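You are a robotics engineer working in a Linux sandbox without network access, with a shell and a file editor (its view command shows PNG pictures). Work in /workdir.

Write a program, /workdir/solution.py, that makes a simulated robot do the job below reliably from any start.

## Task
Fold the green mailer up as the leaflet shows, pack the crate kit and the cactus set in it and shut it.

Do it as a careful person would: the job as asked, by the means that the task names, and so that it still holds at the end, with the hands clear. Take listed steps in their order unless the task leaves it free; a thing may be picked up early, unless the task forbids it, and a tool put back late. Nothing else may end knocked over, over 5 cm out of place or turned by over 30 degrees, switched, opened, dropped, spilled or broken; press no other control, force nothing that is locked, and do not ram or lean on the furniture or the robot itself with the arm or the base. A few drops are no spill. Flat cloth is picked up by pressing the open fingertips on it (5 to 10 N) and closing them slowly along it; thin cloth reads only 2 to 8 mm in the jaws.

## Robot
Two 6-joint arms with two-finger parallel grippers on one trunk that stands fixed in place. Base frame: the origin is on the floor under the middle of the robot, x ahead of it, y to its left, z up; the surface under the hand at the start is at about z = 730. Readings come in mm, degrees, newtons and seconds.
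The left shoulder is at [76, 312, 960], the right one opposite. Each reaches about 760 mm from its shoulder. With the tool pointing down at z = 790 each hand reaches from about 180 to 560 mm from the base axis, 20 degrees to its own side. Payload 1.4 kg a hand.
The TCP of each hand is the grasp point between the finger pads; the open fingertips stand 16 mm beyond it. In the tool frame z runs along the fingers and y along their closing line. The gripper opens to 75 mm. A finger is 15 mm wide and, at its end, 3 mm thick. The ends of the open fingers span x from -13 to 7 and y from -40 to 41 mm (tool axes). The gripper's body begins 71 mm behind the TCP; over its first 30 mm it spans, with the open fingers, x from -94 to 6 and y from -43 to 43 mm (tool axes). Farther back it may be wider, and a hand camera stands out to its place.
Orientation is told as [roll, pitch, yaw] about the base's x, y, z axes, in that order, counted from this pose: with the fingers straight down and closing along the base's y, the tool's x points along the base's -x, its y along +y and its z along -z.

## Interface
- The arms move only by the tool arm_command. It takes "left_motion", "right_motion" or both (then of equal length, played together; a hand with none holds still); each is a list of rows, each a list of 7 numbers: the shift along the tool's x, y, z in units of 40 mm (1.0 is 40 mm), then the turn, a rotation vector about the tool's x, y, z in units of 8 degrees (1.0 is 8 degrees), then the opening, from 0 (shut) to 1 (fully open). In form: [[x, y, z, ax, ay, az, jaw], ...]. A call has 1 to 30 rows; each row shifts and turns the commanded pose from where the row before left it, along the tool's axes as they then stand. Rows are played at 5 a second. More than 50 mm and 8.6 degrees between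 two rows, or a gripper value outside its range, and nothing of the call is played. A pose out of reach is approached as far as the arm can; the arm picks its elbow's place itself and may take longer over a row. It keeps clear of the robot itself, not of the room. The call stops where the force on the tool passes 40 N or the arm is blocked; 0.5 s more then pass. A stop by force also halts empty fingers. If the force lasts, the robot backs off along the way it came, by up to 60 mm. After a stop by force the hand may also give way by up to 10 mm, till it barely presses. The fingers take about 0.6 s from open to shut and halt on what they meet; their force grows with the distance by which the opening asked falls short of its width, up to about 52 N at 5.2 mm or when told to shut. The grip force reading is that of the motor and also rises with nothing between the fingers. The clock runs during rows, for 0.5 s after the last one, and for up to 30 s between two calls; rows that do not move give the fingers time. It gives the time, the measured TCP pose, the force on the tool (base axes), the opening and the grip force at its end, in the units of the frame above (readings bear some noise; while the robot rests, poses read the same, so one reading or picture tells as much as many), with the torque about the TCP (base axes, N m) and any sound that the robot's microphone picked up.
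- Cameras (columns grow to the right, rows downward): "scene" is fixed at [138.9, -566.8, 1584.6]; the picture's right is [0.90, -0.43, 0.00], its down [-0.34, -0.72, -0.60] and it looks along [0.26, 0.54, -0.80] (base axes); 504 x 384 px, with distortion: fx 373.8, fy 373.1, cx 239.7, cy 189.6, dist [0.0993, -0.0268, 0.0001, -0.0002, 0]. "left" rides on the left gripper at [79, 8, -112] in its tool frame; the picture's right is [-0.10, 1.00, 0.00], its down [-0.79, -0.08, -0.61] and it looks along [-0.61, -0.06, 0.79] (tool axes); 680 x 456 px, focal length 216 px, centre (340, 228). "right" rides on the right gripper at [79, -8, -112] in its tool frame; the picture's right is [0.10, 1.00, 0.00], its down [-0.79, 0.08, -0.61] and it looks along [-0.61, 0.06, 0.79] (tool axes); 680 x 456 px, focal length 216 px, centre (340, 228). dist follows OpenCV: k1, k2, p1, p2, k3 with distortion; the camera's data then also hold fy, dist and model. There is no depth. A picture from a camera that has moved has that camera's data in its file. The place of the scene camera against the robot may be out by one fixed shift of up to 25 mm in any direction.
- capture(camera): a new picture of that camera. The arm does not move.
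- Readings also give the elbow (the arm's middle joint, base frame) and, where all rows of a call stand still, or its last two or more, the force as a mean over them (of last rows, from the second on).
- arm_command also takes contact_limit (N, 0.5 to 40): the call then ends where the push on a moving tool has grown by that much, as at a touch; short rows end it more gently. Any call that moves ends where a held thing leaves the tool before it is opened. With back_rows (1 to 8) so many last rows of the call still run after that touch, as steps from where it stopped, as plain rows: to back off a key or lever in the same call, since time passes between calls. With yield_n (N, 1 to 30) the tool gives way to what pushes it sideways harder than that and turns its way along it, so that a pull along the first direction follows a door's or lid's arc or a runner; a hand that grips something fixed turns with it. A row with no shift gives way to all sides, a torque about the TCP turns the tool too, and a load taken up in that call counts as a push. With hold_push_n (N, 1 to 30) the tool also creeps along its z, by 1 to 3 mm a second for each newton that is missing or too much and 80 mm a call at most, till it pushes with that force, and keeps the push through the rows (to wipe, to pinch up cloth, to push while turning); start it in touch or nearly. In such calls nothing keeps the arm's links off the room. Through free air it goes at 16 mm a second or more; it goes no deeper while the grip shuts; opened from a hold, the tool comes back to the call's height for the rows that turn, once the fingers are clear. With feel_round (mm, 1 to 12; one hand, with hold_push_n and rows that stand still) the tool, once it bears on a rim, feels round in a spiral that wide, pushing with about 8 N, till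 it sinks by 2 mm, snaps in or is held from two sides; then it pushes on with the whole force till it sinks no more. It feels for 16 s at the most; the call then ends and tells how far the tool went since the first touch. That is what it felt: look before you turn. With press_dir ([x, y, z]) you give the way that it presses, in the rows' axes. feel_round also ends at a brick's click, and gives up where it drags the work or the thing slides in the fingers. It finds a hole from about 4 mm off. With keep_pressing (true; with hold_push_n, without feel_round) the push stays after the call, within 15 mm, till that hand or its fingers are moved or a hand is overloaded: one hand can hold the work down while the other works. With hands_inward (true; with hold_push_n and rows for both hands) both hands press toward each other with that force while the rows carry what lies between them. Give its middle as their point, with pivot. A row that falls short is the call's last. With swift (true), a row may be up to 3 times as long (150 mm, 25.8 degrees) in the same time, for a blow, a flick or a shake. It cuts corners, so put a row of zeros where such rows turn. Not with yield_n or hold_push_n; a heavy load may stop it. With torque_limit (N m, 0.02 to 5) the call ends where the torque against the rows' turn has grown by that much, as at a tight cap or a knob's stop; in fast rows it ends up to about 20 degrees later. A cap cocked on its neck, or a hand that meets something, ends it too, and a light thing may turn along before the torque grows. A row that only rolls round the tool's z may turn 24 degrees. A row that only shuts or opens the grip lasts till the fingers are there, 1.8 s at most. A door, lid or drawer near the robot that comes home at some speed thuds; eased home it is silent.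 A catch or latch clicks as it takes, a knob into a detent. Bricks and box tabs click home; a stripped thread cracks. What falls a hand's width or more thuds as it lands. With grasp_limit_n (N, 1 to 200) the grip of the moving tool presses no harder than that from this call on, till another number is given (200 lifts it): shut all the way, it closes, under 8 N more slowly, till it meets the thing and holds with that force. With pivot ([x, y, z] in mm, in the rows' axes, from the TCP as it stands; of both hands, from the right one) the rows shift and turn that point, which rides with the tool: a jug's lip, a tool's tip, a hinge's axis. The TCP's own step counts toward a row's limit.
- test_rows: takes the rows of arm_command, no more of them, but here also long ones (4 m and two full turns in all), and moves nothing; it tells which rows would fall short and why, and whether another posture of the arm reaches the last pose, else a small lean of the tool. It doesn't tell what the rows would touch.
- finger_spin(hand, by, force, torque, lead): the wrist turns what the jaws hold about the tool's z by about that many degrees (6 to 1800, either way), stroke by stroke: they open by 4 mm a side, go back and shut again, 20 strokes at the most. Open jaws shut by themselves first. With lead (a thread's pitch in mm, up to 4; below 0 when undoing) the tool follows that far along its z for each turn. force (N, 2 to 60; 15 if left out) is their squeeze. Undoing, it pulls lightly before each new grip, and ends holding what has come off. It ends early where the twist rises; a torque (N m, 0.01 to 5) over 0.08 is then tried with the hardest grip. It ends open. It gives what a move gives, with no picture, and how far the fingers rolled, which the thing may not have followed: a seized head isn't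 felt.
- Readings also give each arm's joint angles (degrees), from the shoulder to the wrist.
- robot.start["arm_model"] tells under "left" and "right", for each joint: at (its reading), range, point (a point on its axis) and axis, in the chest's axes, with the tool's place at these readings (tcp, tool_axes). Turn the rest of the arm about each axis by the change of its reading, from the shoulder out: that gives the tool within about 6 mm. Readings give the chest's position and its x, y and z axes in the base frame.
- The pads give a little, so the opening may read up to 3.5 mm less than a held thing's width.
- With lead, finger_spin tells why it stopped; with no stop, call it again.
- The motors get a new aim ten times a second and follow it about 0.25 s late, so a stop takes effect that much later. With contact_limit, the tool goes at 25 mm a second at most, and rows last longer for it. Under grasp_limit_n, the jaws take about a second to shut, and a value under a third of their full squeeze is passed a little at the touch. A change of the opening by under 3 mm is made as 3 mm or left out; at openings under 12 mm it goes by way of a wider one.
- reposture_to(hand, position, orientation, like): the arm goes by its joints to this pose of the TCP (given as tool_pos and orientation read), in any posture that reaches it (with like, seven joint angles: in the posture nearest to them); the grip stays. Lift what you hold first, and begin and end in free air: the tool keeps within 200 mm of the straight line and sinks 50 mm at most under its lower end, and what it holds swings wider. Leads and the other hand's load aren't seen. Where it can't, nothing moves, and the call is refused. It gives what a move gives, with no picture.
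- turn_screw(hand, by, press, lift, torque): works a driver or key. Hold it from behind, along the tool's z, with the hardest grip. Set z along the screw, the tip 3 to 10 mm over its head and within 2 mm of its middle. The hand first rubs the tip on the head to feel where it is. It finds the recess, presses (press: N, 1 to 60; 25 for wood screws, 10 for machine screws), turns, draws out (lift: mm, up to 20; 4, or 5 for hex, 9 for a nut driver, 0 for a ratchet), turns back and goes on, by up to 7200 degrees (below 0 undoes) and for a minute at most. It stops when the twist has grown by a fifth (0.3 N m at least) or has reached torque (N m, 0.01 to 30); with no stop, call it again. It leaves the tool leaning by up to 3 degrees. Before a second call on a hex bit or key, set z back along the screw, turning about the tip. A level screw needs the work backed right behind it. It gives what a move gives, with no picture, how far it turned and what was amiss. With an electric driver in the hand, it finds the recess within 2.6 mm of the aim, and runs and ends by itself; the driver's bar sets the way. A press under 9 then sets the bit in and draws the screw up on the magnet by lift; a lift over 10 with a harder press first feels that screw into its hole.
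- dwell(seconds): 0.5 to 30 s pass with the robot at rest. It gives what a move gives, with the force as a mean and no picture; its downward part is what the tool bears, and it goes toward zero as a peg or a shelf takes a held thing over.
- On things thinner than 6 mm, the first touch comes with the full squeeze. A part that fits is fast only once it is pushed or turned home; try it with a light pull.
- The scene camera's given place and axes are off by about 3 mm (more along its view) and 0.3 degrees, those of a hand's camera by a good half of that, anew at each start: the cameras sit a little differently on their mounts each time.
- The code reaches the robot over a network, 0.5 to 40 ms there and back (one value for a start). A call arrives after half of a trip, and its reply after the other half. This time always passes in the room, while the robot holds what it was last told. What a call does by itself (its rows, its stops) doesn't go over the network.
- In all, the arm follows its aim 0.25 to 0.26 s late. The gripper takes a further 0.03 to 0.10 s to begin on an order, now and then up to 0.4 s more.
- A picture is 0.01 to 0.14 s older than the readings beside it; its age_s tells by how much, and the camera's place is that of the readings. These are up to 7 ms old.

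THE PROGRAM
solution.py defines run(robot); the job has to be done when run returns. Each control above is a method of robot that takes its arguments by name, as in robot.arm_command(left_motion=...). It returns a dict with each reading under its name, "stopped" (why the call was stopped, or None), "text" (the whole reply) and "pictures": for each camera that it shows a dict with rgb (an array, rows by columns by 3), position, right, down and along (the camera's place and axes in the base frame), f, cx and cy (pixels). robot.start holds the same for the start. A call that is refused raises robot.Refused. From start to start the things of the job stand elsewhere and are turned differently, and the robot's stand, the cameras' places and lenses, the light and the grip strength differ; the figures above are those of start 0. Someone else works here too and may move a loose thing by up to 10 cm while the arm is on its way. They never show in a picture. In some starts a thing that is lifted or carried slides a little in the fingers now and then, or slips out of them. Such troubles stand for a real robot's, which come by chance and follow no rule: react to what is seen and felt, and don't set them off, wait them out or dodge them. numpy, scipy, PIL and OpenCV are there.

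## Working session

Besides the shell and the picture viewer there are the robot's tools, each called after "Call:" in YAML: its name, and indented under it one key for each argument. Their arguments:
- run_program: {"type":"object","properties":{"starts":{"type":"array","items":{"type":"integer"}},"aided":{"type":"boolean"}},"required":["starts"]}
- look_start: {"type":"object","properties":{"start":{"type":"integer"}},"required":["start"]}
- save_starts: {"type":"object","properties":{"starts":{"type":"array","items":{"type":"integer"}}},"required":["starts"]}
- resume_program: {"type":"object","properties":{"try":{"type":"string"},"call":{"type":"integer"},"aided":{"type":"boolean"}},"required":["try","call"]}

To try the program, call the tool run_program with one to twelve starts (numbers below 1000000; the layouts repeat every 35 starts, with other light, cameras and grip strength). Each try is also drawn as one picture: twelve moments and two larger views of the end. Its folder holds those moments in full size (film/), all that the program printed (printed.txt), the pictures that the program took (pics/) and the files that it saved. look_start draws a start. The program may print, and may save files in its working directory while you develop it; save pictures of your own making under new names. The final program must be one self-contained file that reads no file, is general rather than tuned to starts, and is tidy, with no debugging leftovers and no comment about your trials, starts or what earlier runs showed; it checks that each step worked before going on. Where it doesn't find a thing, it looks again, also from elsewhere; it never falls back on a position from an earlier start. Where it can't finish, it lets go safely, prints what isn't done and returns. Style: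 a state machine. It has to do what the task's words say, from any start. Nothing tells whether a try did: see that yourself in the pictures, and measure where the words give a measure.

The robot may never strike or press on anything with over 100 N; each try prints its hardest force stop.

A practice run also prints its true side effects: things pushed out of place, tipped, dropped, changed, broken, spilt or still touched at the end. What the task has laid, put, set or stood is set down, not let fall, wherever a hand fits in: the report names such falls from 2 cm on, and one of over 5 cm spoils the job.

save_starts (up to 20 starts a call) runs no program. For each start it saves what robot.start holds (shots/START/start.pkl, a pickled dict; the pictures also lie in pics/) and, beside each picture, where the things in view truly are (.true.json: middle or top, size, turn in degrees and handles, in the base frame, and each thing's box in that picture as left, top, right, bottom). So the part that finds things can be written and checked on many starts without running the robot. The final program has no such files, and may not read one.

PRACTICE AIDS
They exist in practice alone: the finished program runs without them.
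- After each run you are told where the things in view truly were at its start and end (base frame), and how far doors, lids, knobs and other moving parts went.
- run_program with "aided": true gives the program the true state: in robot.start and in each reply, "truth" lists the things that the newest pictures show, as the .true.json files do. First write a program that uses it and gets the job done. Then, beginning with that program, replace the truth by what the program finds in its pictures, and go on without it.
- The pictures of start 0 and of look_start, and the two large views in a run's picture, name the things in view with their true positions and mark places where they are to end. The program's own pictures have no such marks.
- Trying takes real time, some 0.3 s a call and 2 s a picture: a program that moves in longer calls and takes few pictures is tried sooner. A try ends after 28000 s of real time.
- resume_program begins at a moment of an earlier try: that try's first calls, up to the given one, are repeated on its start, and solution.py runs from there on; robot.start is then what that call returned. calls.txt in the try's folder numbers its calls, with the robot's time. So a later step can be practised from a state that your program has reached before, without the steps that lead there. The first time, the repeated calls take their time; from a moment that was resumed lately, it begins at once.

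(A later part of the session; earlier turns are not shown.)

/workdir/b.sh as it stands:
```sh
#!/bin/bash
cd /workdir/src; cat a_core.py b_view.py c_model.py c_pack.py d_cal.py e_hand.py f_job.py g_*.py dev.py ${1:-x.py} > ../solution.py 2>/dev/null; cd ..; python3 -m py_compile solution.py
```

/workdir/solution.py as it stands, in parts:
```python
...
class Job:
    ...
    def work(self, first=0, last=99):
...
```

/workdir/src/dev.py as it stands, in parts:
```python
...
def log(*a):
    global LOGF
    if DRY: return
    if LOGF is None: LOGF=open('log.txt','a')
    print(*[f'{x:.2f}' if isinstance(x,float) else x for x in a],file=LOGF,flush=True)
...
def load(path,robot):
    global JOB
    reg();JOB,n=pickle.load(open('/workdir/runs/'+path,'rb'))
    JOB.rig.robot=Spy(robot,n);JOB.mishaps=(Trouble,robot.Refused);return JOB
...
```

Call:
resume_program:
  try: "090_start221"
  call: 722
  aided: true

```text
start 221: the program ran to its end; ended at 1451 s after 0 calls; force stops 0; side effects: none; picture: runs/098_start221/film.png
truly, at the start (base frame, mm): green mailer middle [293.0, 33.0, 731.0], turned -122.0 degrees; crate kit middle [509.0, 171.0, 738.0], turned 69.0 degrees; green mailer inside top [297.0, 31.0, 733.0], turned -122.0 degrees; cactus set middle [426.0, -194.0, 738.0], turned 145.0 degrees; stair tread middle [318.0, -570.0, 772.0], turned -180.0 degrees; stair tread middle [221.0, -570.0, 772.0], turned -180.0 degrees; newel post middle [420.0, -542.0, 769.0], turned 180.0 degrees; pole sleeve middle [470.0, -542.0, 763.0], turned 180.0 degrees; stair tread middle [318.0, -662.0, 772.0], turned -180.0 degrees; stair tread middle [221.0, -662.0, 772.0], turned -180.0 degrees; glazed roof panel middle [68.0, -560.0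, 738.0], turned 180.0 degrees; green mailer left front ear middle [281.0, 158.0, 731.0], turned to -0.0 degrees (shut 90.0, open 0.0); green mailer left inner wall middle [385.0, 183.0, 731.0], turned to -0.0 degrees (shut 90.0, open 0.0); tiled stair base middle [470.0, -675.0, 839.0], turned 180.0 degrees; green mailer left wall top middle [369.0, 156.0, 731.0], turned to -0.0 degrees (shut 90.0, open 0.0); green mailer left outer wall middle [352.0, 129.0, 731.0], turned to -0.0 degrees (shut 90.0, open 0.0)
truly, at the end (base frame, mm): green mailer middle [410.0, -2.0, 731.0], turned -91.0 degrees; crate kit middle [417.0, -5.0, 741.0], turned 92.0 degrees; green mailer inside top [414.0, -2.0, 733.0], turned -91.0 degrees; cactus set middle [408.0, -8.0, 758.0], turned 161.0 degrees; stair tread middle [318.0, -570.0, 772.0], turned -180.0 degrees; stair tread middle [221.0, -570.0, 772.0], turned -180.0 degrees; newel post middle [420.0, -542.0, 769.0], turned 180.0 degrees; pole sleeve middle [470.0, -542.0, 763.0], turned 180.0 degrees; stair tread middle [318.0, -662.0, 772.0], turned -180.0 degrees; stair tread middle [221.0, -662.0, 772.0], turned -180.0 degrees; green mailer right wall top middle [408.0, -83.0, 790.0], turned to 82.6 degrees (shut 90.0, open 0.0); green mailer right lid wing middle [423.0, -74.0, 828.0], turned to 92.0 degrees (shut 90.0, open 0.0); green mailer left wall top middle [412.0, 78.0, 790.0], turned to 82.5 degrees (shut 90.0, open 0.0); green mailer left lid wing middle [426.0, 68.0, 828.0], turned to 93.6 degrees (shut 90.0, open 0.0); green mailer right outer wall middle [408.0, -86.0, 761.0], turned to 89.6 degrees (shut 90.0, open 0.0); green mailer left outer wall middle [412.0, 81.0, 761.0], turned to 89.6 degrees (shut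 90.0, open 0.0)
truly, parts that move: green mailer left front ear turns from 90 (shut) to 0 (open) degrees: -0 at the start, -0 to -0 on the way, -0 at the end; green mailer left inner wall turns from 90 (shut) to 0 (open) degrees: -0 at the start, -0 to -0 on the way, -0 at the end; green mailer left wall top turns from 90 (shut) to 0 (open) degrees: -0 at the start, -0 to 82.5 on the way, 82.5 at the end; green mailer left outer wall turns from 90 (shut) to 0 (open) degrees: -0 at the start, -0 to 89.6 on the way, 89.6 at the end; green mailer right wall top turns from 90 (shut) to 0 (open) degrees: 82.6 at the start, 82.6 to 82.6 on the way, 82.6 at the end; green mailer right lid wing turns from 90 (shut) to 0 (open) degrees: 92 at the start, 92 to 92 on the way, 92 at the end; green mailer left lid wing turns from 90 (shut) to 0 (open) degrees: 93.6 at the start, 93.6 to 93.6 on the way, 93.6 at the end; green mailer right outer wall turns from 90 (shut) to 0 (open) degrees: 89.6 at the start, 89.6 to 89.6 on the way, 89.6 at the end
```

Call:
resume_program:
  try: "090_start221"
  call: 722
  aided: true

```text
start 221: the program ran to its end; ended at 1451 s after 0 calls; force stops 0; side effects: none; picture: runs/099_start221/film.png
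truly, at the start (base frame, mm): green mailer middle [293.0, 33.0, 731.0], turned -122.0 degrees; crate kit middle [509.0, 171.0, 738.0], turned 69.0 degrees; green mailer inside top [297.0, 31.0, 733.0], turned -122.0 degrees; cactus set middle [426.0, -194.0, 738.0], turned 145.0 degrees; stair tread middle [318.0, -570.0, 772.0], turned -180.0 degrees; stair tread middle [221.0, -570.0, 772.0], turned -180.0 degrees; newel post middle [420.0, -542.0, 769.0], turned 180.0 degrees; pole sleeve middle [470.0, -542.0, 763.0], turned 180.0 degrees; stair tread middle [318.0, -662.0, 772.0], turned -180.0 degrees; stair tread middle [221.0, -662.0, 772.0], turned -180.0 degrees; glazed roof panel middle [68.0, -560.0, 738.0], turned 180.0 degrees; green mailer left front ear middle [281.0, 158.0, 731.0], turned to -0.0 degrees (shut 90.0, open 0.0); green mailer left inner wall middle [385.0, 183.0, 731.0], turned to -0.0 degrees (shut 90.0, open 0.0); tiled stair base middle [470.0, -675.0, 839.0], turned 180.0 degrees; green mailer left wall top middle [369.0, 156.0, 731.0], turned to -0.0 degrees (shut 90.0, open 0.0); green mailer left outer wall middle [352.0, 129.0, 731.0], turned to -0.0 degrees (shut 90.0, open 0.0)
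truly, at the end (base frame, mm): green mailer middle [410.0, -2.0, 731.0], turned -91.0 degrees; crate kit middle [417.0, -5.0, 741.0], turned 92.0 degrees; green mailer inside top [414.0, -2.0, 733.0], turned -91.0 degrees; cactus set middle [408.0, -8.0, 758.0], turned 161.0 degrees; stair tread middle [318.0, -570.0, 772.0], turned -180.0 degrees; stair tread middle [221.0, -570.0, 772.0], turned -180.0 degrees; newel post middle [420.0, -542.0, 769.0], turned 180.0 degrees; pole sleeve middle [470.0, -542.0, 763.0], turned 180.0 degrees; stair tread middle [318.0, -662.0, 772.0], turned -180.0 degrees; stair tread middle [221.0, -662.0, 772.0], turned -180.0 degrees; green mailer right wall top middle [408.0, -83.0, 790.0], turned to 82.6 degrees (shut 90.0, open 0.0); green mailer right lid wing middle [423.0, -74.0, 828.0], turned to 92.0 degrees (shut 90.0, open 0.0); green mailer left wall top middle [412.0, 78.0, 790.0], turned to 82.5 degrees (shut 90.0, open 0.0); green mailer left lid wing middle [426.0, 68.0, 828.0], turned to 93.6 degrees (shut 90.0, open 0.0); green mailer right outer wall middle [408.0, -86.0, 761.0], turned to 89.6 degrees (shut 90.0, open 0.0); green mailer left outer wall middle [412.0, 81.0, 761.0], turned to 89.6 degrees (shut 90.0, open 0.0)
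truly, parts that move: green mailer left front ear turns from 90 (shut) to 0 (open) degrees: -0 at the start, -0 to -0 on the way, -0 at the end; green mailer left inner wall turns from 90 (shut) to 0 (open) degrees: -0 at the start, -0 to -0 on the way, -0 at the end; green mailer left wall top turns from 90 (shut) to 0 (open) degrees: -0 at the start, -0 to 82.5 on the way, 82.5 at the end; green mailer left outer wall turns from 90 (shut) to 0 (open) degrees: -0 at the start, -0 to 89.6 on the way, 89.6 at the end; green mailer right wall top turns from 90 (shut) to 0 (open) degrees: 82.6 at the start, 82.6 to 82.6 on the way, 82.6 at the end; green mailer right lid wing turns from 90 (shut) to 0 (open) degrees: 92 at the start, 92 to 92 on the way, 92 at the end; green mailer left lid wing turns from 90 (shut) to 0 (open) degrees: 93.6 at the start, 93.6 to 93.6 on the way, 93.6 at the end; green mailer right outer wall turns from 90 (shut) to 0 (open) degrees: 89.6 at the start, 89.6 to 89.6 on the way, 89.6 at the end
```

```bash
cd /workdir; for r in 098 099; do echo == $r; cat runs/${r}_start221/log.txt | cut -c1-180; done
```

```text
== 098
bias -3.50
EXC AttributeError("Can't get local object 'run.<locals>.<lambda>'") ['run:j.work(19)', 'work:save("s%d" % number, self, state.name)', "save:pickle.dump((job,r.n),open(f'ck_{name}.
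== 099
bias 8
EXC AttributeError("Can't get local object 'run.<locals>.<lambda>'") ['run:j.work(19)', 'work:save("s%d" % number, self, state.name)', "save:pickle.dump((job,r.n),open(f'ck_{name}.
```

```bash
cd /workdir && cat > src/x7.py <<'E'
def save(name,job,tag=''): log('CK',name,tag)
@guard
def run(robot):
    j=load('090_start221/ck_s19.pkl',robot);j.rig.still=True;j.behind=2.5
    n=int(os.getcwd().split('runs/')[-1][:3]) if 'runs/' in os.getcwd() else 0
    bias={100:-3.5,101:8,102:-9}.get(n,0);log('bias',bias)
    w=j.rig.wait;j.rig.wait=lambda s:w(min(s,3))
    hv=j.hover
    def hover(*a): hv(*a);j.box.place[0]+=bias
    j.hover=hover
    j.work(19)
E
./b.sh x7.py
```

```text
(no output)
```

Call:
resume_program:
  try: "090_start221"
  call: 722
  aided: true

```text
start 221: the program ran to its end; ended at 1495 s after 25 calls; force stops 0; side effects: none; picture: runs/100_start221/film.png
truly, at the start (base frame, mm): green mailer middle [293.0, 33.0, 731.0], turned -122.0 degrees; crate kit middle [509.0, 171.0, 738.0], turned 69.0 degrees; green mailer inside top [297.0, 31.0, 733.0], turned -122.0 degrees; cactus set middle [426.0, -194.0, 738.0], turned 145.0 degrees; stair tread middle [318.0, -570.0, 772.0], turned -180.0 degrees; stair tread middle [221.0, -570.0, 772.0], turned -180.0 degrees; newel post middle [420.0, -542.0, 769.0], turned 180.0 degrees; pole sleeve middle [470.0, -542.0, 763.0], turned 180.0 degrees; stair tread middle [318.0, -662.0, 772.0], turned -180.0 degrees; stair tread middle [221.0, -662.0, 772.0], turned -180.0 degrees; glazed roof panel middle [68.0, -560.0, 738.0], turned 180.0 degrees; green mailer left front ear middle [281.0, 158.0, 731.0], turned to -0.0 degrees (shut 90.0, open 0.0); green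 mailer left inner wall middle [385.0, 183.0, 731.0], turned to -0.0 degrees (shut 90.0, open 0.0); tiled stair base middle [470.0, -675.0, 839.0], turned 180.0 degrees; green mailer left wall top middle [369.0, 156.0, 731.0], turned to -0.0 degrees (shut 90.0, open 0.0); green mailer left outer wall middle [352.0, 129.0, 731.0], turned to -0.0 degrees (shut 90.0, open 0.0)
truly, at the end (base frame, mm): stair tread middle [318.0, -570.0, 772.0], turned -180.0 degrees; newel post middle [420.0, -542.0, 769.0], turned 180.0 degrees; stair tread middle [221.0, -570.0, 772.0], turned -180.0 degrees; stair tread middle [318.0, -662.0, 772.0], turned -180.0 degrees; stair tread middle [221.0, -662.0, 772.0], turned -180.0 degrees; green mailer right wall top middle [401.0, -84.0, 790.0], turned to 82.5 degrees (shut 90.0, open 0.0); green mailer left wall top middle [404.0, 77.0, 790.0], turned to 82.5 degrees (shut 90.0, open 0.0); green mailer right outer wall middle [401.0, -87.0, 761.0], turned to 89.6 degrees (shut 90.0, open 0.0); green mailer right inner wall middle [401.0, -80.0, 762.0], turned to 96.7 degrees (shut 90.0, open 0.0); green mailer left outer wall middle [404.0, 80.0, 761.0], turned to 89.6 degrees (shut 90.0, open 0.0); green mailer right lid wing middle [402.0, -75.0, 766.0], turned to 92.0 degrees (shut 90.0, open 0.0); green mailer left inner wall middle [404.0, 73.0, 762.0], turned to 96.7 degrees (shut 90.0, open 0.0); tiled stair base middle [470.0, -675.0, 839.0], turned 180.0 degrees; green mailer front wall middle [354.0, -2.0, 760.0], turned to 89.1 degrees (shut 90.0, open 0.0); green mailer lid middle [403.0, -4.0, 787.0], turned to 91.5 degrees (shut 90.0, open 0.0); stair tread middle [618.0, -564.0, 772.0], turned 0.0 degrees
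truly, parts that move: green mailer left front ear turns from 90 (shut) to 0 (open) degrees: -0 at the start, -0 to -0 on the way, -0 at the end; green mailer left inner wall turns from 90 (shut) to 0 (open) degrees: -0 at the start, -0 to 96.8 on the way, 96.7 at the end; green mailer left wall top turns from 90 (shut) to 0 (open) degrees: -0 at the start, -0 to 82.5 on the way, 82.5 at the end; green mailer left outer wall turns from 90 (shut) to 0 (open) degrees: -0 at the start, -0 to 89.6 on the way, 89.6 at the end; green mailer right wall top turns from 90 (shut) to 0 (open) degrees: 82.6 at the start, 82.5 to 82.6 on the way, 82.5 at the end; green mailer right lid wing turns from 90 (shut) to 0 (open) degrees: 92 at the start, 92 to 92 on the way, 92 at the end; green mailer left lid wing turns from 90 (shut) to 0 (open) degrees: 93.6 at the start, 93.6 to 93.6 on the way, 93.6 at the end; green mailer right outer wall turns from 90 (shut) to 0 (open) degrees: 89.6 at the start, 89.6 to 89.6 on the way, 89.6 at the end
The mailer is packed and shut.
```

Call:
resume_program:
  try: "090_start221"
  call: 722
  aided: true

```text
start 221: the program ran to its end; ended at 1497 s after 29 calls; force stops 0; side effects: none; picture: runs/101_start221/film.png
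truly, at the start (base frame, mm): green mailer middle [293.0, 33.0, 731.0], turned -122.0 degrees; crate kit middle [509.0, 171.0, 738.0], turned 69.0 degrees; green mailer inside top [297.0, 31.0, 733.0], turned -122.0 degrees; cactus set middle [426.0, -194.0, 738.0], turned 145.0 degrees; stair tread middle [318.0, -570.0, 772.0], turned -180.0 degrees; stair tread middle [221.0, -570.0, 772.0], turned -180.0 degrees; newel post middle [420.0, -542.0, 769.0], turned 180.0 degrees; pole sleeve middle [470.0, -542.0, 763.0], turned 180.0 degrees; stair tread middle [318.0, -662.0, 772.0], turned -180.0 degrees; stair tread middle [221.0, -662.0, 772.0], turned -180.0 degrees; glazed roof panel middle [68.0, -560.0, 738.0], turned 180.0 degrees; green mailer left front ear middle [281.0, 158.0, 731.0], turned to -0.0 degrees (shut 90.0, open 0.0); green mailer left inner wall middle [385.0, 183.0, 731.0], turned to -0.0 degrees (shut 90.0, open 0.0); tiled stair base middle [470.0, -675.0, 839.0], turned 180.0 degrees; green mailer left wall top middle [369.0, 156.0, 731.0], turned to -0.0 degrees (shut 90.0, open 0.0); green mailer left outer wall middle [352.0, 129.0, 731.0], turned to -0.0 degrees (shut 90.0, open 0.0)
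truly, at the end (base frame, mm): stair tread middle [318.0, -570.0, 772.0], turned -180.0 degrees; stair tread middle [221.0, -570.0, 772.0], turned -180.0 degrees; newel post middle [420.0, -542.0, 769.0], turned 180.0 degrees; stair tread middle [318.0, -662.0, 772.0], turned -180.0 degrees; stair tread middle [221.0, -662.0, 772.0], turned -180.0 degrees; green mailer right wall top middle [406.0, -85.0, 790.0], turned to 82.5 degrees (shut 90.0, open 0.0); green mailer right outer wall middle [406.0, -88.0, 761.0], turned to 89.6 degrees (shut 90.0, open 0.0); green mailer left wall top middle [410.0, 76.0, 790.0], turned to 82.5 degrees (shut 90.0, open 0.0); green mailer right inner wall middle [406.0, -81.0, 762.0], turned to 96.7 degrees (shut 90.0, open 0.0); green mailer right lid wing middle [407.0, -76.0, 766.0], turned to 92.0 degrees (shut 90.0, open 0.0); green mailer left outer wall middle [410.0, 79.0, 761.0], turned to 89.6 degrees (shut 90.0, open 0.0); green mailer left inner wall middle [410.0, 72.0, 762.0], turned to 96.8 degrees (shut 90.0, open 0.0); tiled stair base middle [470.0, -675.0, 839.0], turned 180.0 degrees; green mailer front wall middle [359.0, -3.0, 760.0], turned to 89.1 degrees (shut 90.0, open 0.0); green mailer lid middle [408.0, -5.0, 787.0], turned to 91.5 degrees (shut 90.0, open 0.0); stair tread middle [618.0, -564.0, 772.0], turned 0.0 degrees
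truly, parts that move: green mailer left front ear turns from 90 (shut) to 0 (open) degrees: -0 at the start, -0 to -0 on the way, -0 at the end; green mailer left inner wall turns from 90 (shut) to 0 (open) degrees: -0 at the start, -0 to 96.8 on the way, 96.8 at the end; green mailer left wall top turns from 90 (shut) to 0 (open) degrees: -0 at the start, -0 to 82.5 on the way, 82.5 at the end; green mailer left outer wall turns from 90 (shut) to 0 (open) degrees: -0 at the start, -0 to 89.6 on the way, 89.6 at the end; green mailer right wall top turns from 90 (shut) to 0 (open) degrees: 82.6 at the start, 82.5 to 82.6 on the way, 82.5 at the end; green mailer right lid wing turns from 90 (shut) to 0 (open) degrees: 92 at the start, 92 to 92 on the way, 92 at the end; green mailer left lid wing turns from 90 (shut) to 0 (open) degrees: 93.6 at the start, 93.6 to 93.6 on the way, 93.6 at the end; green mailer right outer wall turns from 90 (shut) to 0 (open) degrees: 89.6 at the start, 89.6 to 89.6 on the way, 89.6 at the end
The mailer is packed and shut.
```

Call:
resume_program:
  try: "090_start221"
  call: 722
  aided: true

```text
start 221: the program ran to its end; ended at 1525 s after 42 calls; force stops 0; side effects: none; picture: runs/102_start221/film.png
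truly, at the start (base frame, mm): green mailer middle [293.0, 33.0, 731.0], turned -122.0 degrees; crate kit middle [509.0, 171.0, 738.0], turned 69.0 degrees; green mailer inside top [297.0, 31.0, 733.0], turned -122.0 degrees; cactus set middle [426.0, -194.0, 738.0], turned 145.0 degrees; stair tread middle [318.0, -570.0, 772.0], turned -180.0 degrees; stair tread middle [221.0, -570.0, 772.0], turned -180.0 degrees; newel post middle [420.0, -542.0, 769.0], turned 180.0 degrees; pole sleeve middle [470.0, -542.0, 763.0], turned 180.0 degrees; stair tread middle [318.0, -662.0, 772.0], turned -180.0 degrees; stair tread middle [221.0, -662.0, 772.0], turned -180.0 degrees; glazed roof panel middle [68.0, -560.0, 738.0], turned 180.0 degrees; green mailer left front ear middle [281.0, 158.0, 731.0], turned to -0.0 degrees (shut 90.0, open 0.0); green mailer left inner wall middle [385.0, 183.0, 731.0], turned to -0.0 degrees (shut 90.0, open 0.0); tiled stair base middle [470.0, -675.0, 839.0], turned 180.0 degrees; green mailer left wall top middle [369.0, 156.0, 731.0], turned to -0.0 degrees (shut 90.0, open 0.0); green mailer left outer wall middle [352.0, 129.0, 731.0], turned to -0.0 degrees (shut 90.0, open 0.0)
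truly, at the end (base frame, mm): stair tread middle [318.0, -570.0, 772.0], turned -180.0 degrees; newel post middle [420.0, -542.0, 769.0], turned 180.0 degrees; stair tread middle [221.0, -570.0, 772.0], turned -180.0 degrees; stair tread middle [318.0, -662.0, 772.0], turned -180.0 degrees; stair tread middle [221.0, -662.0, 772.0], turned -180.0 degrees; green mailer right wall top middle [392.0, -85.0, 790.0], turned to 82.4 degrees (shut 90.0, open 0.0); green mailer right outer wall middle [392.0, -88.0, 761.0], turned to 89.6 degrees (shut 90.0, open 0.0); green mailer left wall top middle [397.0, 75.0, 790.0], turned to 82.4 degrees (shut 90.0, open 0.0); green mailer right inner wall middle [393.0, -81.0, 762.0], turned to 96.8 degrees (shut 90.0, open 0.0); green mailer left outer wall middle [397.0, 79.0, 761.0], turned to 89.6 degrees (shut 90.0, open 0.0); green mailer left inner wall middle [397.0, 71.0, 762.0], turned to 96.8 degrees (shut 90.0, open 0.0); tiled stair base middle [470.0, -675.0, 839.0], turned 180.0 degrees; green mailer front wall middle [346.0, -4.0, 760.0], turned to 89.1 degrees (shut 90.0, open 0.0); green mailer lid middle [395.0, -5.0, 787.0], turned to 91.5 degrees (shut 90.0, open 0.0); stair tread middle [618.0, -564.0, 772.0], turned 0.0 degrees; green mailer back wall middle [443.0, -6.0, 761.0], turned to 91.3 degrees (shut 90.0, open 0.0)
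truly, parts that move: green mailer left front ear turns from 90 (shut) to 0 (open) degrees: -0 at the start, -0 to -0 on the way, -0 at the end; green mailer left inner wall turns from 90 (shut) to 0 (open) degrees: -0 at the start, -0 to 96.8 on the way, 96.8 at the end; green mailer left wall top turns from 90 (shut) to 0 (open) degrees: -0 at the start, -0 to 82.5 on the way, 82.4 at the end; green mailer left outer wall turns from 90 (shut) to 0 (open) degrees: -0 at the start, -0 to 89.6 on the way, 89.6 at the end; green mailer right wall top turns from 90 (shut) to 0 (open) degrees: 82.6 at the start, 82.4 to 82.6 on the way, 82.4 at the end; green mailer right lid wing turns from 90 (shut) to 0 (open) degrees: 92 at the start, 92 to 92 on the way, 92 at the end; green mailer left lid wing turns from 90 (shut) to 0 (open) degrees: 93.6 at the start, 93.6 to 93.6 on the way, 93.6 at the end; green mailer right outer wall turns from 90 (shut) to 0 (open) degrees: 89.6 at the start, 89.6 to 89.6 on the way, 89.6 at the end
The mailer is packed and shut.
```

```bash
cd /workdir; for r in 100 101 102; do echo == $r; cat runs/${r}_start221/log.txt | cut -c1-150 | sed 's/l:(3[^:]*::/::/'; done
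```

```text
== 100
bias -3.50
CK s19 shut the lid
725 seen r 0.82 [400.5  -1.3 -91.3] lid~21 tuck~71 :: F=90 B=91 lid=16 tuck=76 Lo=90 Lt=82 Li=97 Lw=94 Ro=90 Rt=83 Ri=97 Rw=92 |410,-2,-91
730 bent r:(3,-12,113) e(3,-3,-3) F(1,-1,3) g37 :: lid=27 tuck=119 |408,-2,-91
731 36 r:(2,-17,103) e(1,-0,-0) F(1,1,2) g38 :: lid=31 tuck=125 |406,-2,-91
732 46 r:(1,-24,92) e(1,-1,1) F(-1,2,3) g38 :: lid=41 |406,-2,-91
733 56 r:(-1,-27,77) e(-1,0,0) F(-0,-1,4) g38 :: lid=52 |407,0,-91
734 70 r:(-2,-29,57) e(-2,0,1) F(1,-0,4) g38 :: lid=67 |409,2,-91
735 opened r:(4,-7,76) e(4,-2,-7) F(-2,3,1) g66 :: lid=74 tuck=102 |401,-3,-92
739 home r:(4,-11,59) e(4,-1,-4) F(2,1,6) g66 :: lid=92 tuck=88 |400,-4,-92
747 seen lrs 0.79 [397.4  -4.3 -91.1] lid~87 tuck~80 ::  |403,-4,-91
CK end END
== 101
bias 8
CK s19 shut the lid
725 seen r 0.83 [400.6  -1.4 -91.2] lid~21 tuck~71 :: F=90 B=91 lid=16 tuck=76 Lo=90 Lt=82 Li=97 Lw=94 Ro=90 Rt=83 Ri=97 Rw=92 |410,-2,-91
730 bent r:(3,-15,112) e(3,-6,-3) F(1,-3,2) g37 :: lid=25 tuck=123 |413,-2,-91
731 36 r:(1,-19,103) e(1,-2,-1) F(-0,1,2) g40 :: lid=30 tuck=126 |414,-2,-91
732 46 r:(1,-25,91) e(1,-1,1) F(-1,1,3) g40 :: lid=38 tuck=128 |414,-2,-91
733 56 r:(0,-28,78) e(0,1,1) F(-0,-0,2) g40 :: lid=48 |415,-2,-91
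737 70 r:(-2,-28,58) e(-2,2,2) F(-0,-1,3) g40 :: lid=63 |418,0,-92
738 opened r:(7,-4,79) e(6,-0,-4) F(-2,3,2) g67 :: lid=68 tuck=105 |408,-6,-92
743 home r:(6,-11,59) e(5,-2,-4) F(2,-0,7) g67 :: lid=92 tuck=88 |405,-5,-92
751 seen lrs 0.77 [403.1  -5.8 -91.5] lid~87 tuck~80 ::  |408,-5,-92
CK end END
== 102
bias -9
CK s19 shut the lid
725 seen r 0.82 [400.5  -1.3 -91.3] lid~21 tuck~71 :: F=90 B=91 lid=16 tuck=76 Lo=90 Lt=82 Li=97 Lw=94 Ro=90 Rt=83 Ri=97 Rw=92 |410,-2,-91
730 bent r:(-2,1,126) e(-1,17,13) F(1,1,8) g52 :: tuck=97 |401,1,-91 tilt 10
MISHAP the fingers are not astride the lid's top ['shut_lid', 'check_astride']
CK r736 RETRY the fingers are not astride the lid's top
740 seen lrs 0.91 [400.3  -4.7 -91.1] lid~16 tuck~64 :: tuck=69 |406,-5,-91
743 seen r 0.83 [398.4  -4.4 -91.5] lid~16 tuck~64 :: lid=12 |406,-5,-91
746 bent r:(4,-7,116) e(4,-3,-1) F(-0,1,4) g37 :: lid=27 tuck=114 |406,-5,-91
747 36 r:(2,-14,101) e(3,-0,-3) F(-1,2,3) g38 :: lid=36 tuck=122 |405,-4,-91
748 46 r:(2,-21,89) e(2,-1,-2) F(-1,1,3) g38 :: lid=46 |405,-4,-91
749 56 r:(2,-25,76) e(2,-1,-1) F(-1,2,3) g38 :: lid=56 |405,-4,-91
750 70 r:(-1,-27,56) e(-1,-1,-0) F(0,1,2) g38 :: lid=70 |407,-2,-91
751 opened r:(2,-8,76) e(3,-4,-7) F(-1,2,2) g67 :: lid=74 tuck=102 |394,-4,-92
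756 home r:(4,-12,59) e(3,-3,-3) F(-0,-0,5) g67 :: lid=92 tuck=88 |392,-5,-92
764 seen lrs 0.79 [389.2  -6.1 -91.5] lid~87 tuck~81 ::  |395,-5,-92
CK end END
```

```bash
cd /workdir && cp -r src src_102 && cat src/a_core.py
```

```text
"""Folds a roll-end mailer, packs two small boxes in it and shuts it."""
import re
from collections import namedtuple
from contextlib import suppress
from functools import partial

import cv2
import numpy as np
from scipy.optimize import least_squares, minimize

# ---------------------------------------------------------------- geometry
TABLE_Z = 730.0
TIP = 16.0  # the fingertips stand this far beyond the TCP
DOWN = np.diag([-1.0, 1.0, -1.0])
EX, EY, EZ = np.eye(3)
HANDS = ("left", "right")


class Trouble(Exception):
    """A step that did not work."""


def vec(*a):
    return np.array(a, float)


def unit(v):
    v = np.asarray(v, float)
    return v / np.linalg.norm(v)


def rotv(v):
    """Rotation matrix of a rotation vector in radians."""
    return cv2.Rodrigues(np.asarray(v, float))[0]


def logm(R):
    return cv2.Rodrigues(np.ascontiguousarray(R))[0].ravel()


def turn(axis, deg):
    return rotv(np.asarray(axis, float) * np.radians(deg))


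def from_rpy(r, p, y):
    return turn(EZ, y) @ turn(EY, p) @ turn(EX, r) @ DOWN


def to_rpy(R):
    M = R @ DOWN.T
    return np.degrees([np.arctan2(M[2, 1], M[2, 2]), -np.arcsin(M[2, 0]), np.arctan2(M[1, 0], M[0, 0])])


def sin(deg):
    return np.sin(np.radians(deg))


def cos(deg):
    return np.cos(np.radians(deg))


def wrap(deg):
    return (deg + 180.0) % 360.0 - 180.0


def tool_frame(along, back):
    """Tool axes: fingers along `along`, the camera's side toward `back`."""
    z = unit(along)
    x = unit(np.asarray(back, float) - z * (z @ back))
    return np.column_stack([x, np.cross(z, x), z])


# ---------------------------------------------------------------- one arm
JOINTS = [0, 1, 3, 4, 5, 6]
GAIN = vec(80, 80, 80, 10, 10, 10)  # N m per radian
LAG = vec(0.17, 0.6, 0.3, 0.25, 0.35, 0.2)  # degrees that friction holds a joint back
# points on the gripper's body and its camera, from the fingertips; they keep ahead of or above the robot's stand
BODY = np.vstack([np.mgrid[-96:9:26, -46:47:23, -120:-84:35].reshape(3, -1).T, np.mgrid[6:103:24, -24:25:24, -160:-111:48].reshape(3, -1).T])
STAND_X, STAND_Z = 190.0, 880.0
# calibration: joint offsets, camera shift and turn, sag under weight, backlash
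CAL_MEAN = np.r_[np.zeros(12), 0, 0.03, 0.08, 0.35, 0.1, 0, -0.12, np.zeros(5)]
CAL_SPREAD = np.r_[[2.0] * 6, [1.5] * 3, [0.2] * 3, 0.01, 0.03, 0.06, 0.2, 0.2, 0.01, [0.08] * 6]


class Arm:
    """Kinematics of one arm, with the difference between read and true pose."""

    def __init__(self, start, side):
        model = start["arm_model"][side]
        chest = np.array(start["chest position"], float)
        self.side = side
        self.sign = 1 if side == "left" else -1
        self.q0 = np.array(model["at"])[JOINTS]
        self.limits = np.array(model["range"])[JOINTS]
        self.points = np.array(model["point"])[JOINTS] + chest
        self.axes = np.array([unit(a) for a in np.array(model["axis"])[JOINTS]])
        self.tcp0 = np.array(model["tcp"]) + chest
        u, _, vt = np.linalg.svd(np.array(model["tool_axes"]).T)
        self.rot0 = u @ vt
        self.cal = CAL_MEAN.copy()
        self.way = np.zeros(6)  # the way that each joint last went
        self.lag = LAG.copy()
        self.jaw = 1.0
        self.q = self.q0.copy()
        self.read(start)
        self.sync()

    def chain(self, q):
        R, t = np.eye(3), np.zeros(3)
        points, axes = np.zeros((6, 3)), np.zeros((6, 3))
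        for i in range(6):
            points[i], axes[i] = R @ self.points[i] + t, R @ self.axes[i]
            step = rotv(self.axes[i] * np.radians(q[i] - self.q0[i]))
            t = t + R @ (self.points[i] - step @ self.points[i])
            R = R @ step
        return R @ self.tcp0 + t, R @ self.rot0, points, axes

    def fk(self, q):
        return self.chain(q)[:2]

    def ik(self, p, R, q=None):
        """Joint angles for a TCP pose, or None."""
        if q is None:
            d = p - self.points[0]
            q = vec(-self.sign * np.degrees(np.arctan2(d[1], d[0])), 45, 70, 50, 90, 0)
            Rq = self.fk(q)[1]
            q[5] = self.sign * np.degrees(np.arctan2(R[:, 0] @ Rq[:, 1], R[:, 0] @ Rq[:, 0])) * (Rq[:, 2] @ self.chain(q)[3][5]) * self.sign
        q = np.array(q, float)
        for _ in range(40):
            pc, Rc, points, axes = self.chain(q)
            err = np.r_[p - pc, 200 * logm(R @ Rc.T)]
            if np.abs(err).max() < 0.02:
                return q
            jac = np.vstack([np.cross(axes, pc - points).T, 200 * axes.T])
            dq = np.degrees(np.linalg.solve(jac.T @ jac + 25 * np.eye(6), jac.T @ err))
            q = q + dq * min(1.0, 25 / np.abs(dq).max())
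        return None

    def margin(self, q):
        """Degrees from the nearest joint limit."""
        if q is None:
            return -99.0
        return min((q - self.limits[:, 0]).min(), (self.limits[:, 1] - q).min())

    def weight_torque(self, q):
        p, R, pts, axes = self.chain(q)
        middles = [(pts[1] + pts[2]) / 2, (pts[2] + pts[3]) / 2, pts[4], p - R @ vec(40, 0, 110)]
        torque = np.zeros(6)
        for middle, kg, n in zip(middles, (1.3, 1.0, 0.8, 0.7), (2, 3, 4, 6)):
            d = middle - pts[:n]
            torque[:n] += 0.0098 * kg * (d[:, 0] * axes[:n, 1] - d[:, 1] * axes[:n, 0])
        return torque

    def slack(self, q, way, cal=None, torque=None):
        """True minus read joint angles."""
        cal = self.cal if cal is None else cal
        torque = self.weight_torque(q) if torque is None else torque
        return cal[:6] + cal[12:18] * torque + cal[18:24] * way

    def read(self, reply):
        s = self.side
        self.read_pose = np.array(reply[s + "_tool_pos"], float), from_rpy(*reply[s + "_orientation"])
        rough = np.array(reply[s + "_joint angles"], float)[JOINTS]
        fine = self.ik(*self.read_pose, rough)
        self.q = rough if fine is None else (rough + fine) / 2
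        self.gap = reply[s + "_finger_gap"]
        self.force = np.array(reply[s + "_wrist_force"], float)

    def sync(self):
        """Takes the commanded pose to be where the arm is."""
        self.cmd = self.read_pose
        self.q_cmd = self.q.copy()
        self.q_aim = self.q.copy()
        self.push = np.zeros(4)
        self.trim = np.zeros(6)  # how far the commands lead, to bear an unforeseen load

    def pose(self):
        """True place of the fingertips and the tool's axes."""
        return self.pose_at(self.q)

    def pose_at(self, q):
        p, R = self.fk(q + self.slack(q, self.way))
        return p + TIP * R[:, 2], R

    def aim(self):
        return self.pose_at(self.q_aim)

    def hulls(self, whole):
        """Corner points of convex pieces that enclose the hand, or the whole arm."""
        tip, R = self.pose()

        def slab(x0, x1, y0, y1, z):
            return [tip + R @ vec(x, y, -z) for x in (x0, x1) for y in (y0, y1)]

        half = self.gap / 2
        out = [slab(-96, 8, -46, 46, 85) + slab(-96, 8, -46, 46, 120), slab(-80, -8, -36, 36, 120) + slab(-80, -8, -36, 36, 175)]
        for s in (-1, 1):
            knee = slab(-28, 7, s * half, s * (half + 13), 35)
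            out += [slab(-8, 7, s * half, s * (half + 4), -1) + knee, knee + slab(-90, 7, s * half * 0.3, s * (half * 0.3 + 34), 85)]
        if self.jaw == 0 and self.gap > 30:  # a pack in the fingers
            out.append(slab(-52, 52, -half - 3, half + 3, -28) + slab(-52, 52, -half - 3, half + 3, 30))
        if whole:
            out.append(slab(-20, 102, -24, 24, 112) + slab(-20, 102, -24, 24, 160))
            joints = self.chain(self.q + self.cal[:6])[2]
            ball = 55 * np.vstack([np.eye(3), -np.eye(3), np.mgrid[-1:2:2, -1:2:2, -1:2:2].reshape(3, -1).T * 0.58])
            out += [np.vstack([a + ball, b + ball]) for a, b in zip(joints, joints[1:])]
        return [np.array(points) for points in out]

    def solve(self, tip, R, q=None):
        """Joint readings at which the fingertips truly have this pose, or None."""
        q = self.ik(tip - TIP * R[:, 2], R, q)
        if q is None:
            return None
        return q - self.slack(q - self.slack(q, self.way), self.way)

    def reach(self, tip, R):
        """How much room a pose leaves to the joints' limits, to a straight elbow, to the table and to the stand."""
        q, (x, _, z) = self.solve(tip, R), (tip + BODY @ R.T).T
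        if q is None:
            return -99.0
        return min(self.margin(q), q[2] / 3, z.min() - TABLE_Z, np.maximum(x - STAND_X, z - STAND_Z).min() / 2)

    def reaching(self, tip, pitch=0.0, twist=np.eye(3)):
        """Tool axes that point away from the shoulder, pitched no farther than it takes to get there; or None."""
        bearing = np.degrees(np.arctan2(*(tip - self.points[0])[1::-1]))
        tools = (turn(EZ, bearing) @ turn(EY, pitch - more) @ twist @ DOWN for more in range(0, 65, 5))
        return next((R for R in tools if self.reach(tip, R) > 8), None)

    def row(self, q, push, jaw):
        """The next row: aims at joint angles q, ahead of friction, pushing with `push` newtons."""
        self.way = np.clip(self.way + (q - self.q_aim) / 0.1, -1, 1)
        self.q_aim, self.push, self.jaw = q, push, jaw
        return self.row_to(q + self.way * self.lag + self.trim + self.wind_up(q, push))

    def wind_up(self, q, push):
        if not push.any():
            return np.zeros(6)
        p, R, points, axes = self.chain(q)
        spot = p + TIP * R[:, 2] + push[3] * R[:, 1]
        return np.degrees(np.cross(axes, spot - points) @ push[:3] / 1000 / GAIN)

    def row_to(self, q_cmd):
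        q_cmd = np.clip(q_cmd, self.limits[:, 0] + 0.5, self.limits[:, 1] - 0.5)
        p0, R0 = self.cmd
        p, R = self.fk(q_cmd)
        shift, spin = R0.T @ (p - p0), np.degrees(logm(R0.T @ R))
        share = min(1.0, 49 / max(np.linalg.norm(shift), 1e-9), 8.5 / max(np.linalg.norm(spin), 1e-9))
        shift, spin = shift * share, spin * share
        self.cmd = p0 + R0 @ shift, R0 @ rotv(np.radians(spin))
        self.q_cmd = q_cmd
        return [float(x) for x in (*(shift / 40), *(spin / 8), self.jaw)]

    def learn_lag(self):
        """At rest in free air: notes how far each joint stays behind its command."""
        seen = np.clip((self.q_cmd - self.q) * self.way, 0.4 * LAG, 1.8 * LAG)
        moved = (np.abs(self.way) > 0.99) & (np.abs(self.q_aim - self.q) < 0.8)
        self.lag += 0.15 * moved * (seen - self.lag)

    def mend_row(self):
        """A row that takes out what is left between aim and reading."""
        err = self.q_aim - self.q
        q_cmd = self.q_cmd.copy()
        for j in np.flatnonzero(np.abs(err) > vec(0.06, 0.06, 0.07, 0.12, 0.15, 0.3)):
            way = np.sign(err[j])
            if way * (self.q_cmd[j] - self.q[j]) > 0.5 * self.lag[j]:
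                q_cmd[j] += err[j]
            else:
                q_cmd[j] = self.q_aim[j] + 0.9 * way * self.lag[j]
            self.way[j] = way
        return self.row_to(q_cmd)


class Way:
    """A waypoint: fingertips' place, tool axes, and how to get there."""

    def __init__(self, tip=None, R=None, jaw=None, push=None, speed=30.0, rows=1, joints=False):
        self.tip, self.R, self.jaw, self.push = tip, R, jaw, push
        self.speed, self.rows, self.joints = speed, rows, joints


# ---------------------------------------------------------------- both arms
class Rig:
    """Plays waypoints on both arms."""

    def __init__(self, robot):
        self.robot = robot
        self.reply = robot.start
        self.arm = {side: Arm(robot.start, side) for side in HANDS}
        self.clicks = 0
        self.scene_mend = None
        self.still = True

    def plan(self, arm, ways):
        """Joint angles, push and opening for each row of a list of waypoints."""
        steps = []
        q, push, jaw = arm.q_aim, arm.push, arm.jaw
        tip, R = arm.aim()
        for way in ways:
            tip1 = tip if way.tip is None else np.asarray(way.tip, float)
            R1 = R if way.R is None else way.R
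            push1 = push if way.push is None else np.r_[way.push, 0.0][:4]
            jaw1 = jaw if way.jaw is None else way.jaw
            spin = logm(R.T @ R1)
            n = max(way.rows, np.linalg.norm(tip1 - tip) / way.speed,
                    np.degrees(np.linalg.norm(spin)) / min(7.0, way.speed * 0.6))
            q_from, q_to = q, arm.solve(tip1, R1) if way.joints else None
            if way.joints:
                if arm.margin(q_to) < 1:
                    raise Trouble("the %s hand cannot reach %s" % (arm.side, np.round(tip1)))
                poses = [arm.fk(q + (q_to - q) * k / 8) for k in range(9)]
                n = max([n] + [8 * max(np.linalg.norm(b[0] - a[0]) / way.speed,
                                       np.degrees(np.linalg.norm(logm(a[1].T @ b[1]))) / 7)
                               for a, b in zip(poses, poses[1:])])
            n = int(np.ceil(n - 1e-6))
            for k in range(1, n + 1):
                s = k / n
                if way.joints:
                    q = q_from + (q_to - q_from) * s
                elif way.tip is not None or way.R is not None:
                    q = arm.solve(tip + (tip1 - tip) * s, R @ rotv(spin * s), q)
                    if arm.margin(q) < 0.5:
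                        raise Trouble("the %s hand cannot reach %s" % (arm.side, np.round(tip1)))
                steps.append((q, push + (push1 - push) * s, jaw + (jaw1 - jaw) * s))
            tip, R, push, jaw = tip1, R1, push1, jaw1
        return steps

    def take_in(self, reply):
        self.reply, self.still = reply, False
        self.clicks += reply["text"].count("click")
        for arm in self.arm.values():
            arm.read(reply)

    def send(self, rows, carrying=False, **options):
        """Plays rows and tells how many were done: fewer if the fingers lost touch or a pose was just missed."""
        self.take_in(self.robot.arm_command(**{side + "_motion": r for side, r in rows.items()}, **options))
        stop, text = self.reply["stopped"], self.reply["text"]
        short = re.search(r"row (\d+):[^)]*short by ([\d.]+) mm and ([\d.]+)", text)
        if not stop and not short:
            return max(len(r) for r in rows.values())
        if not stop:
            for side in HANDS:
                (self.halt if side in rows else self.anchor)(side)
            if max(float(short[2]), float(short[3])) > 7:
                raise Trouble("a pose is out of reach")
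            return int(short[1])
        for arm in self.arm.values():  # a stop resets the commanded poses of both arms
            arm.cmd = arm.read_pose
        for side in rows:
            self.arm[side].sync()
        if carrying or "left the tool" not in stop:
            raise Trouble("a move was cut short: " + stop)
        for side in set(HANDS) - set(rows):
            self.send({side: [self.arm[side].row_to(self.arm[side].q_cmd) for _ in range(3)]})
        return int(re.search(r"stopped in row (\d+)", text + "stopped in row 1")[1]) - 1

    def move(self, left=(), right=(), free=False, **options):
        """Plays the waypoints; `free` says that the hands end in free air, `carrying` that a thing must stay in them."""
        plans = {side: self.plan(self.arm[side], ways) for side, ways in zip(HANDS, (left, right)) if ways}
        first, total, stops = 0, max(len(p) for p in plans.values()), 0
        while first < total:
            count = min(30, total - first)
            rows = {}
            for side, steps in plans.items():
                arm = self.arm[side]
                if first < len(steps):
                    part = [arm.row(*step) for step in steps[first:first + count]]
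                    rows[side] = part + [[0.0] * 6 + [arm.jaw]] * (count - len(part))
            done = self.send(rows, **options)
            first, stops = first + done, stops + (done < count)
            if stops > 10:
                raise Trouble("a move keeps being cut short")
        if free:
            for side in plans:
                self.arm[side].learn_lag()

    def go(self, side, *ways, **options):
        self.move(**{side: ways}, **options)

    def settle(self, *sides, within=0.8, tries=3):
        """In free air: corrects until the fingertips are where they were aimed."""
        for _ in range(tries):
            off = [s for s in sides if np.linalg.norm(self.arm[s].pose()[0] - self.arm[s].aim()[0]) > within]
            if not off:
                return
            self.send({s: [self.arm[s].mend_row()] for s in off})

    def anchor(self, side):
        """Gives the commanded pose outright, since rows only tell its changes and their errors add up."""
        place, R = self.arm[side].cmd
        with suppress(self.robot.Refused):
            self.take_in(self.robot.reposture_to(hand=side, position=place.tolist(), orientation=to_rpy(R).tolist(),
                                                 like=self.reply[side + "_joint angles"]))

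    def halt(self, side):
        """Lets an arm stay where it is, without pushing."""
        self.arm[side].sync()
        self.anchor(side)

    def wait(self, seconds):
        self.take_in(self.robot.dwell(seconds=seconds))
        self.still = True

    def picture(self, name):
        return self.robot.capture(camera=name)["pictures"][name]

    def look(self, name):
        if name in HANDS and not self.still:  # an arm swings on for a moment, which its readings do not show
            self.wait(1.2)
        return View(name, self.picture(name), self.arm, self.scene_mend)
```

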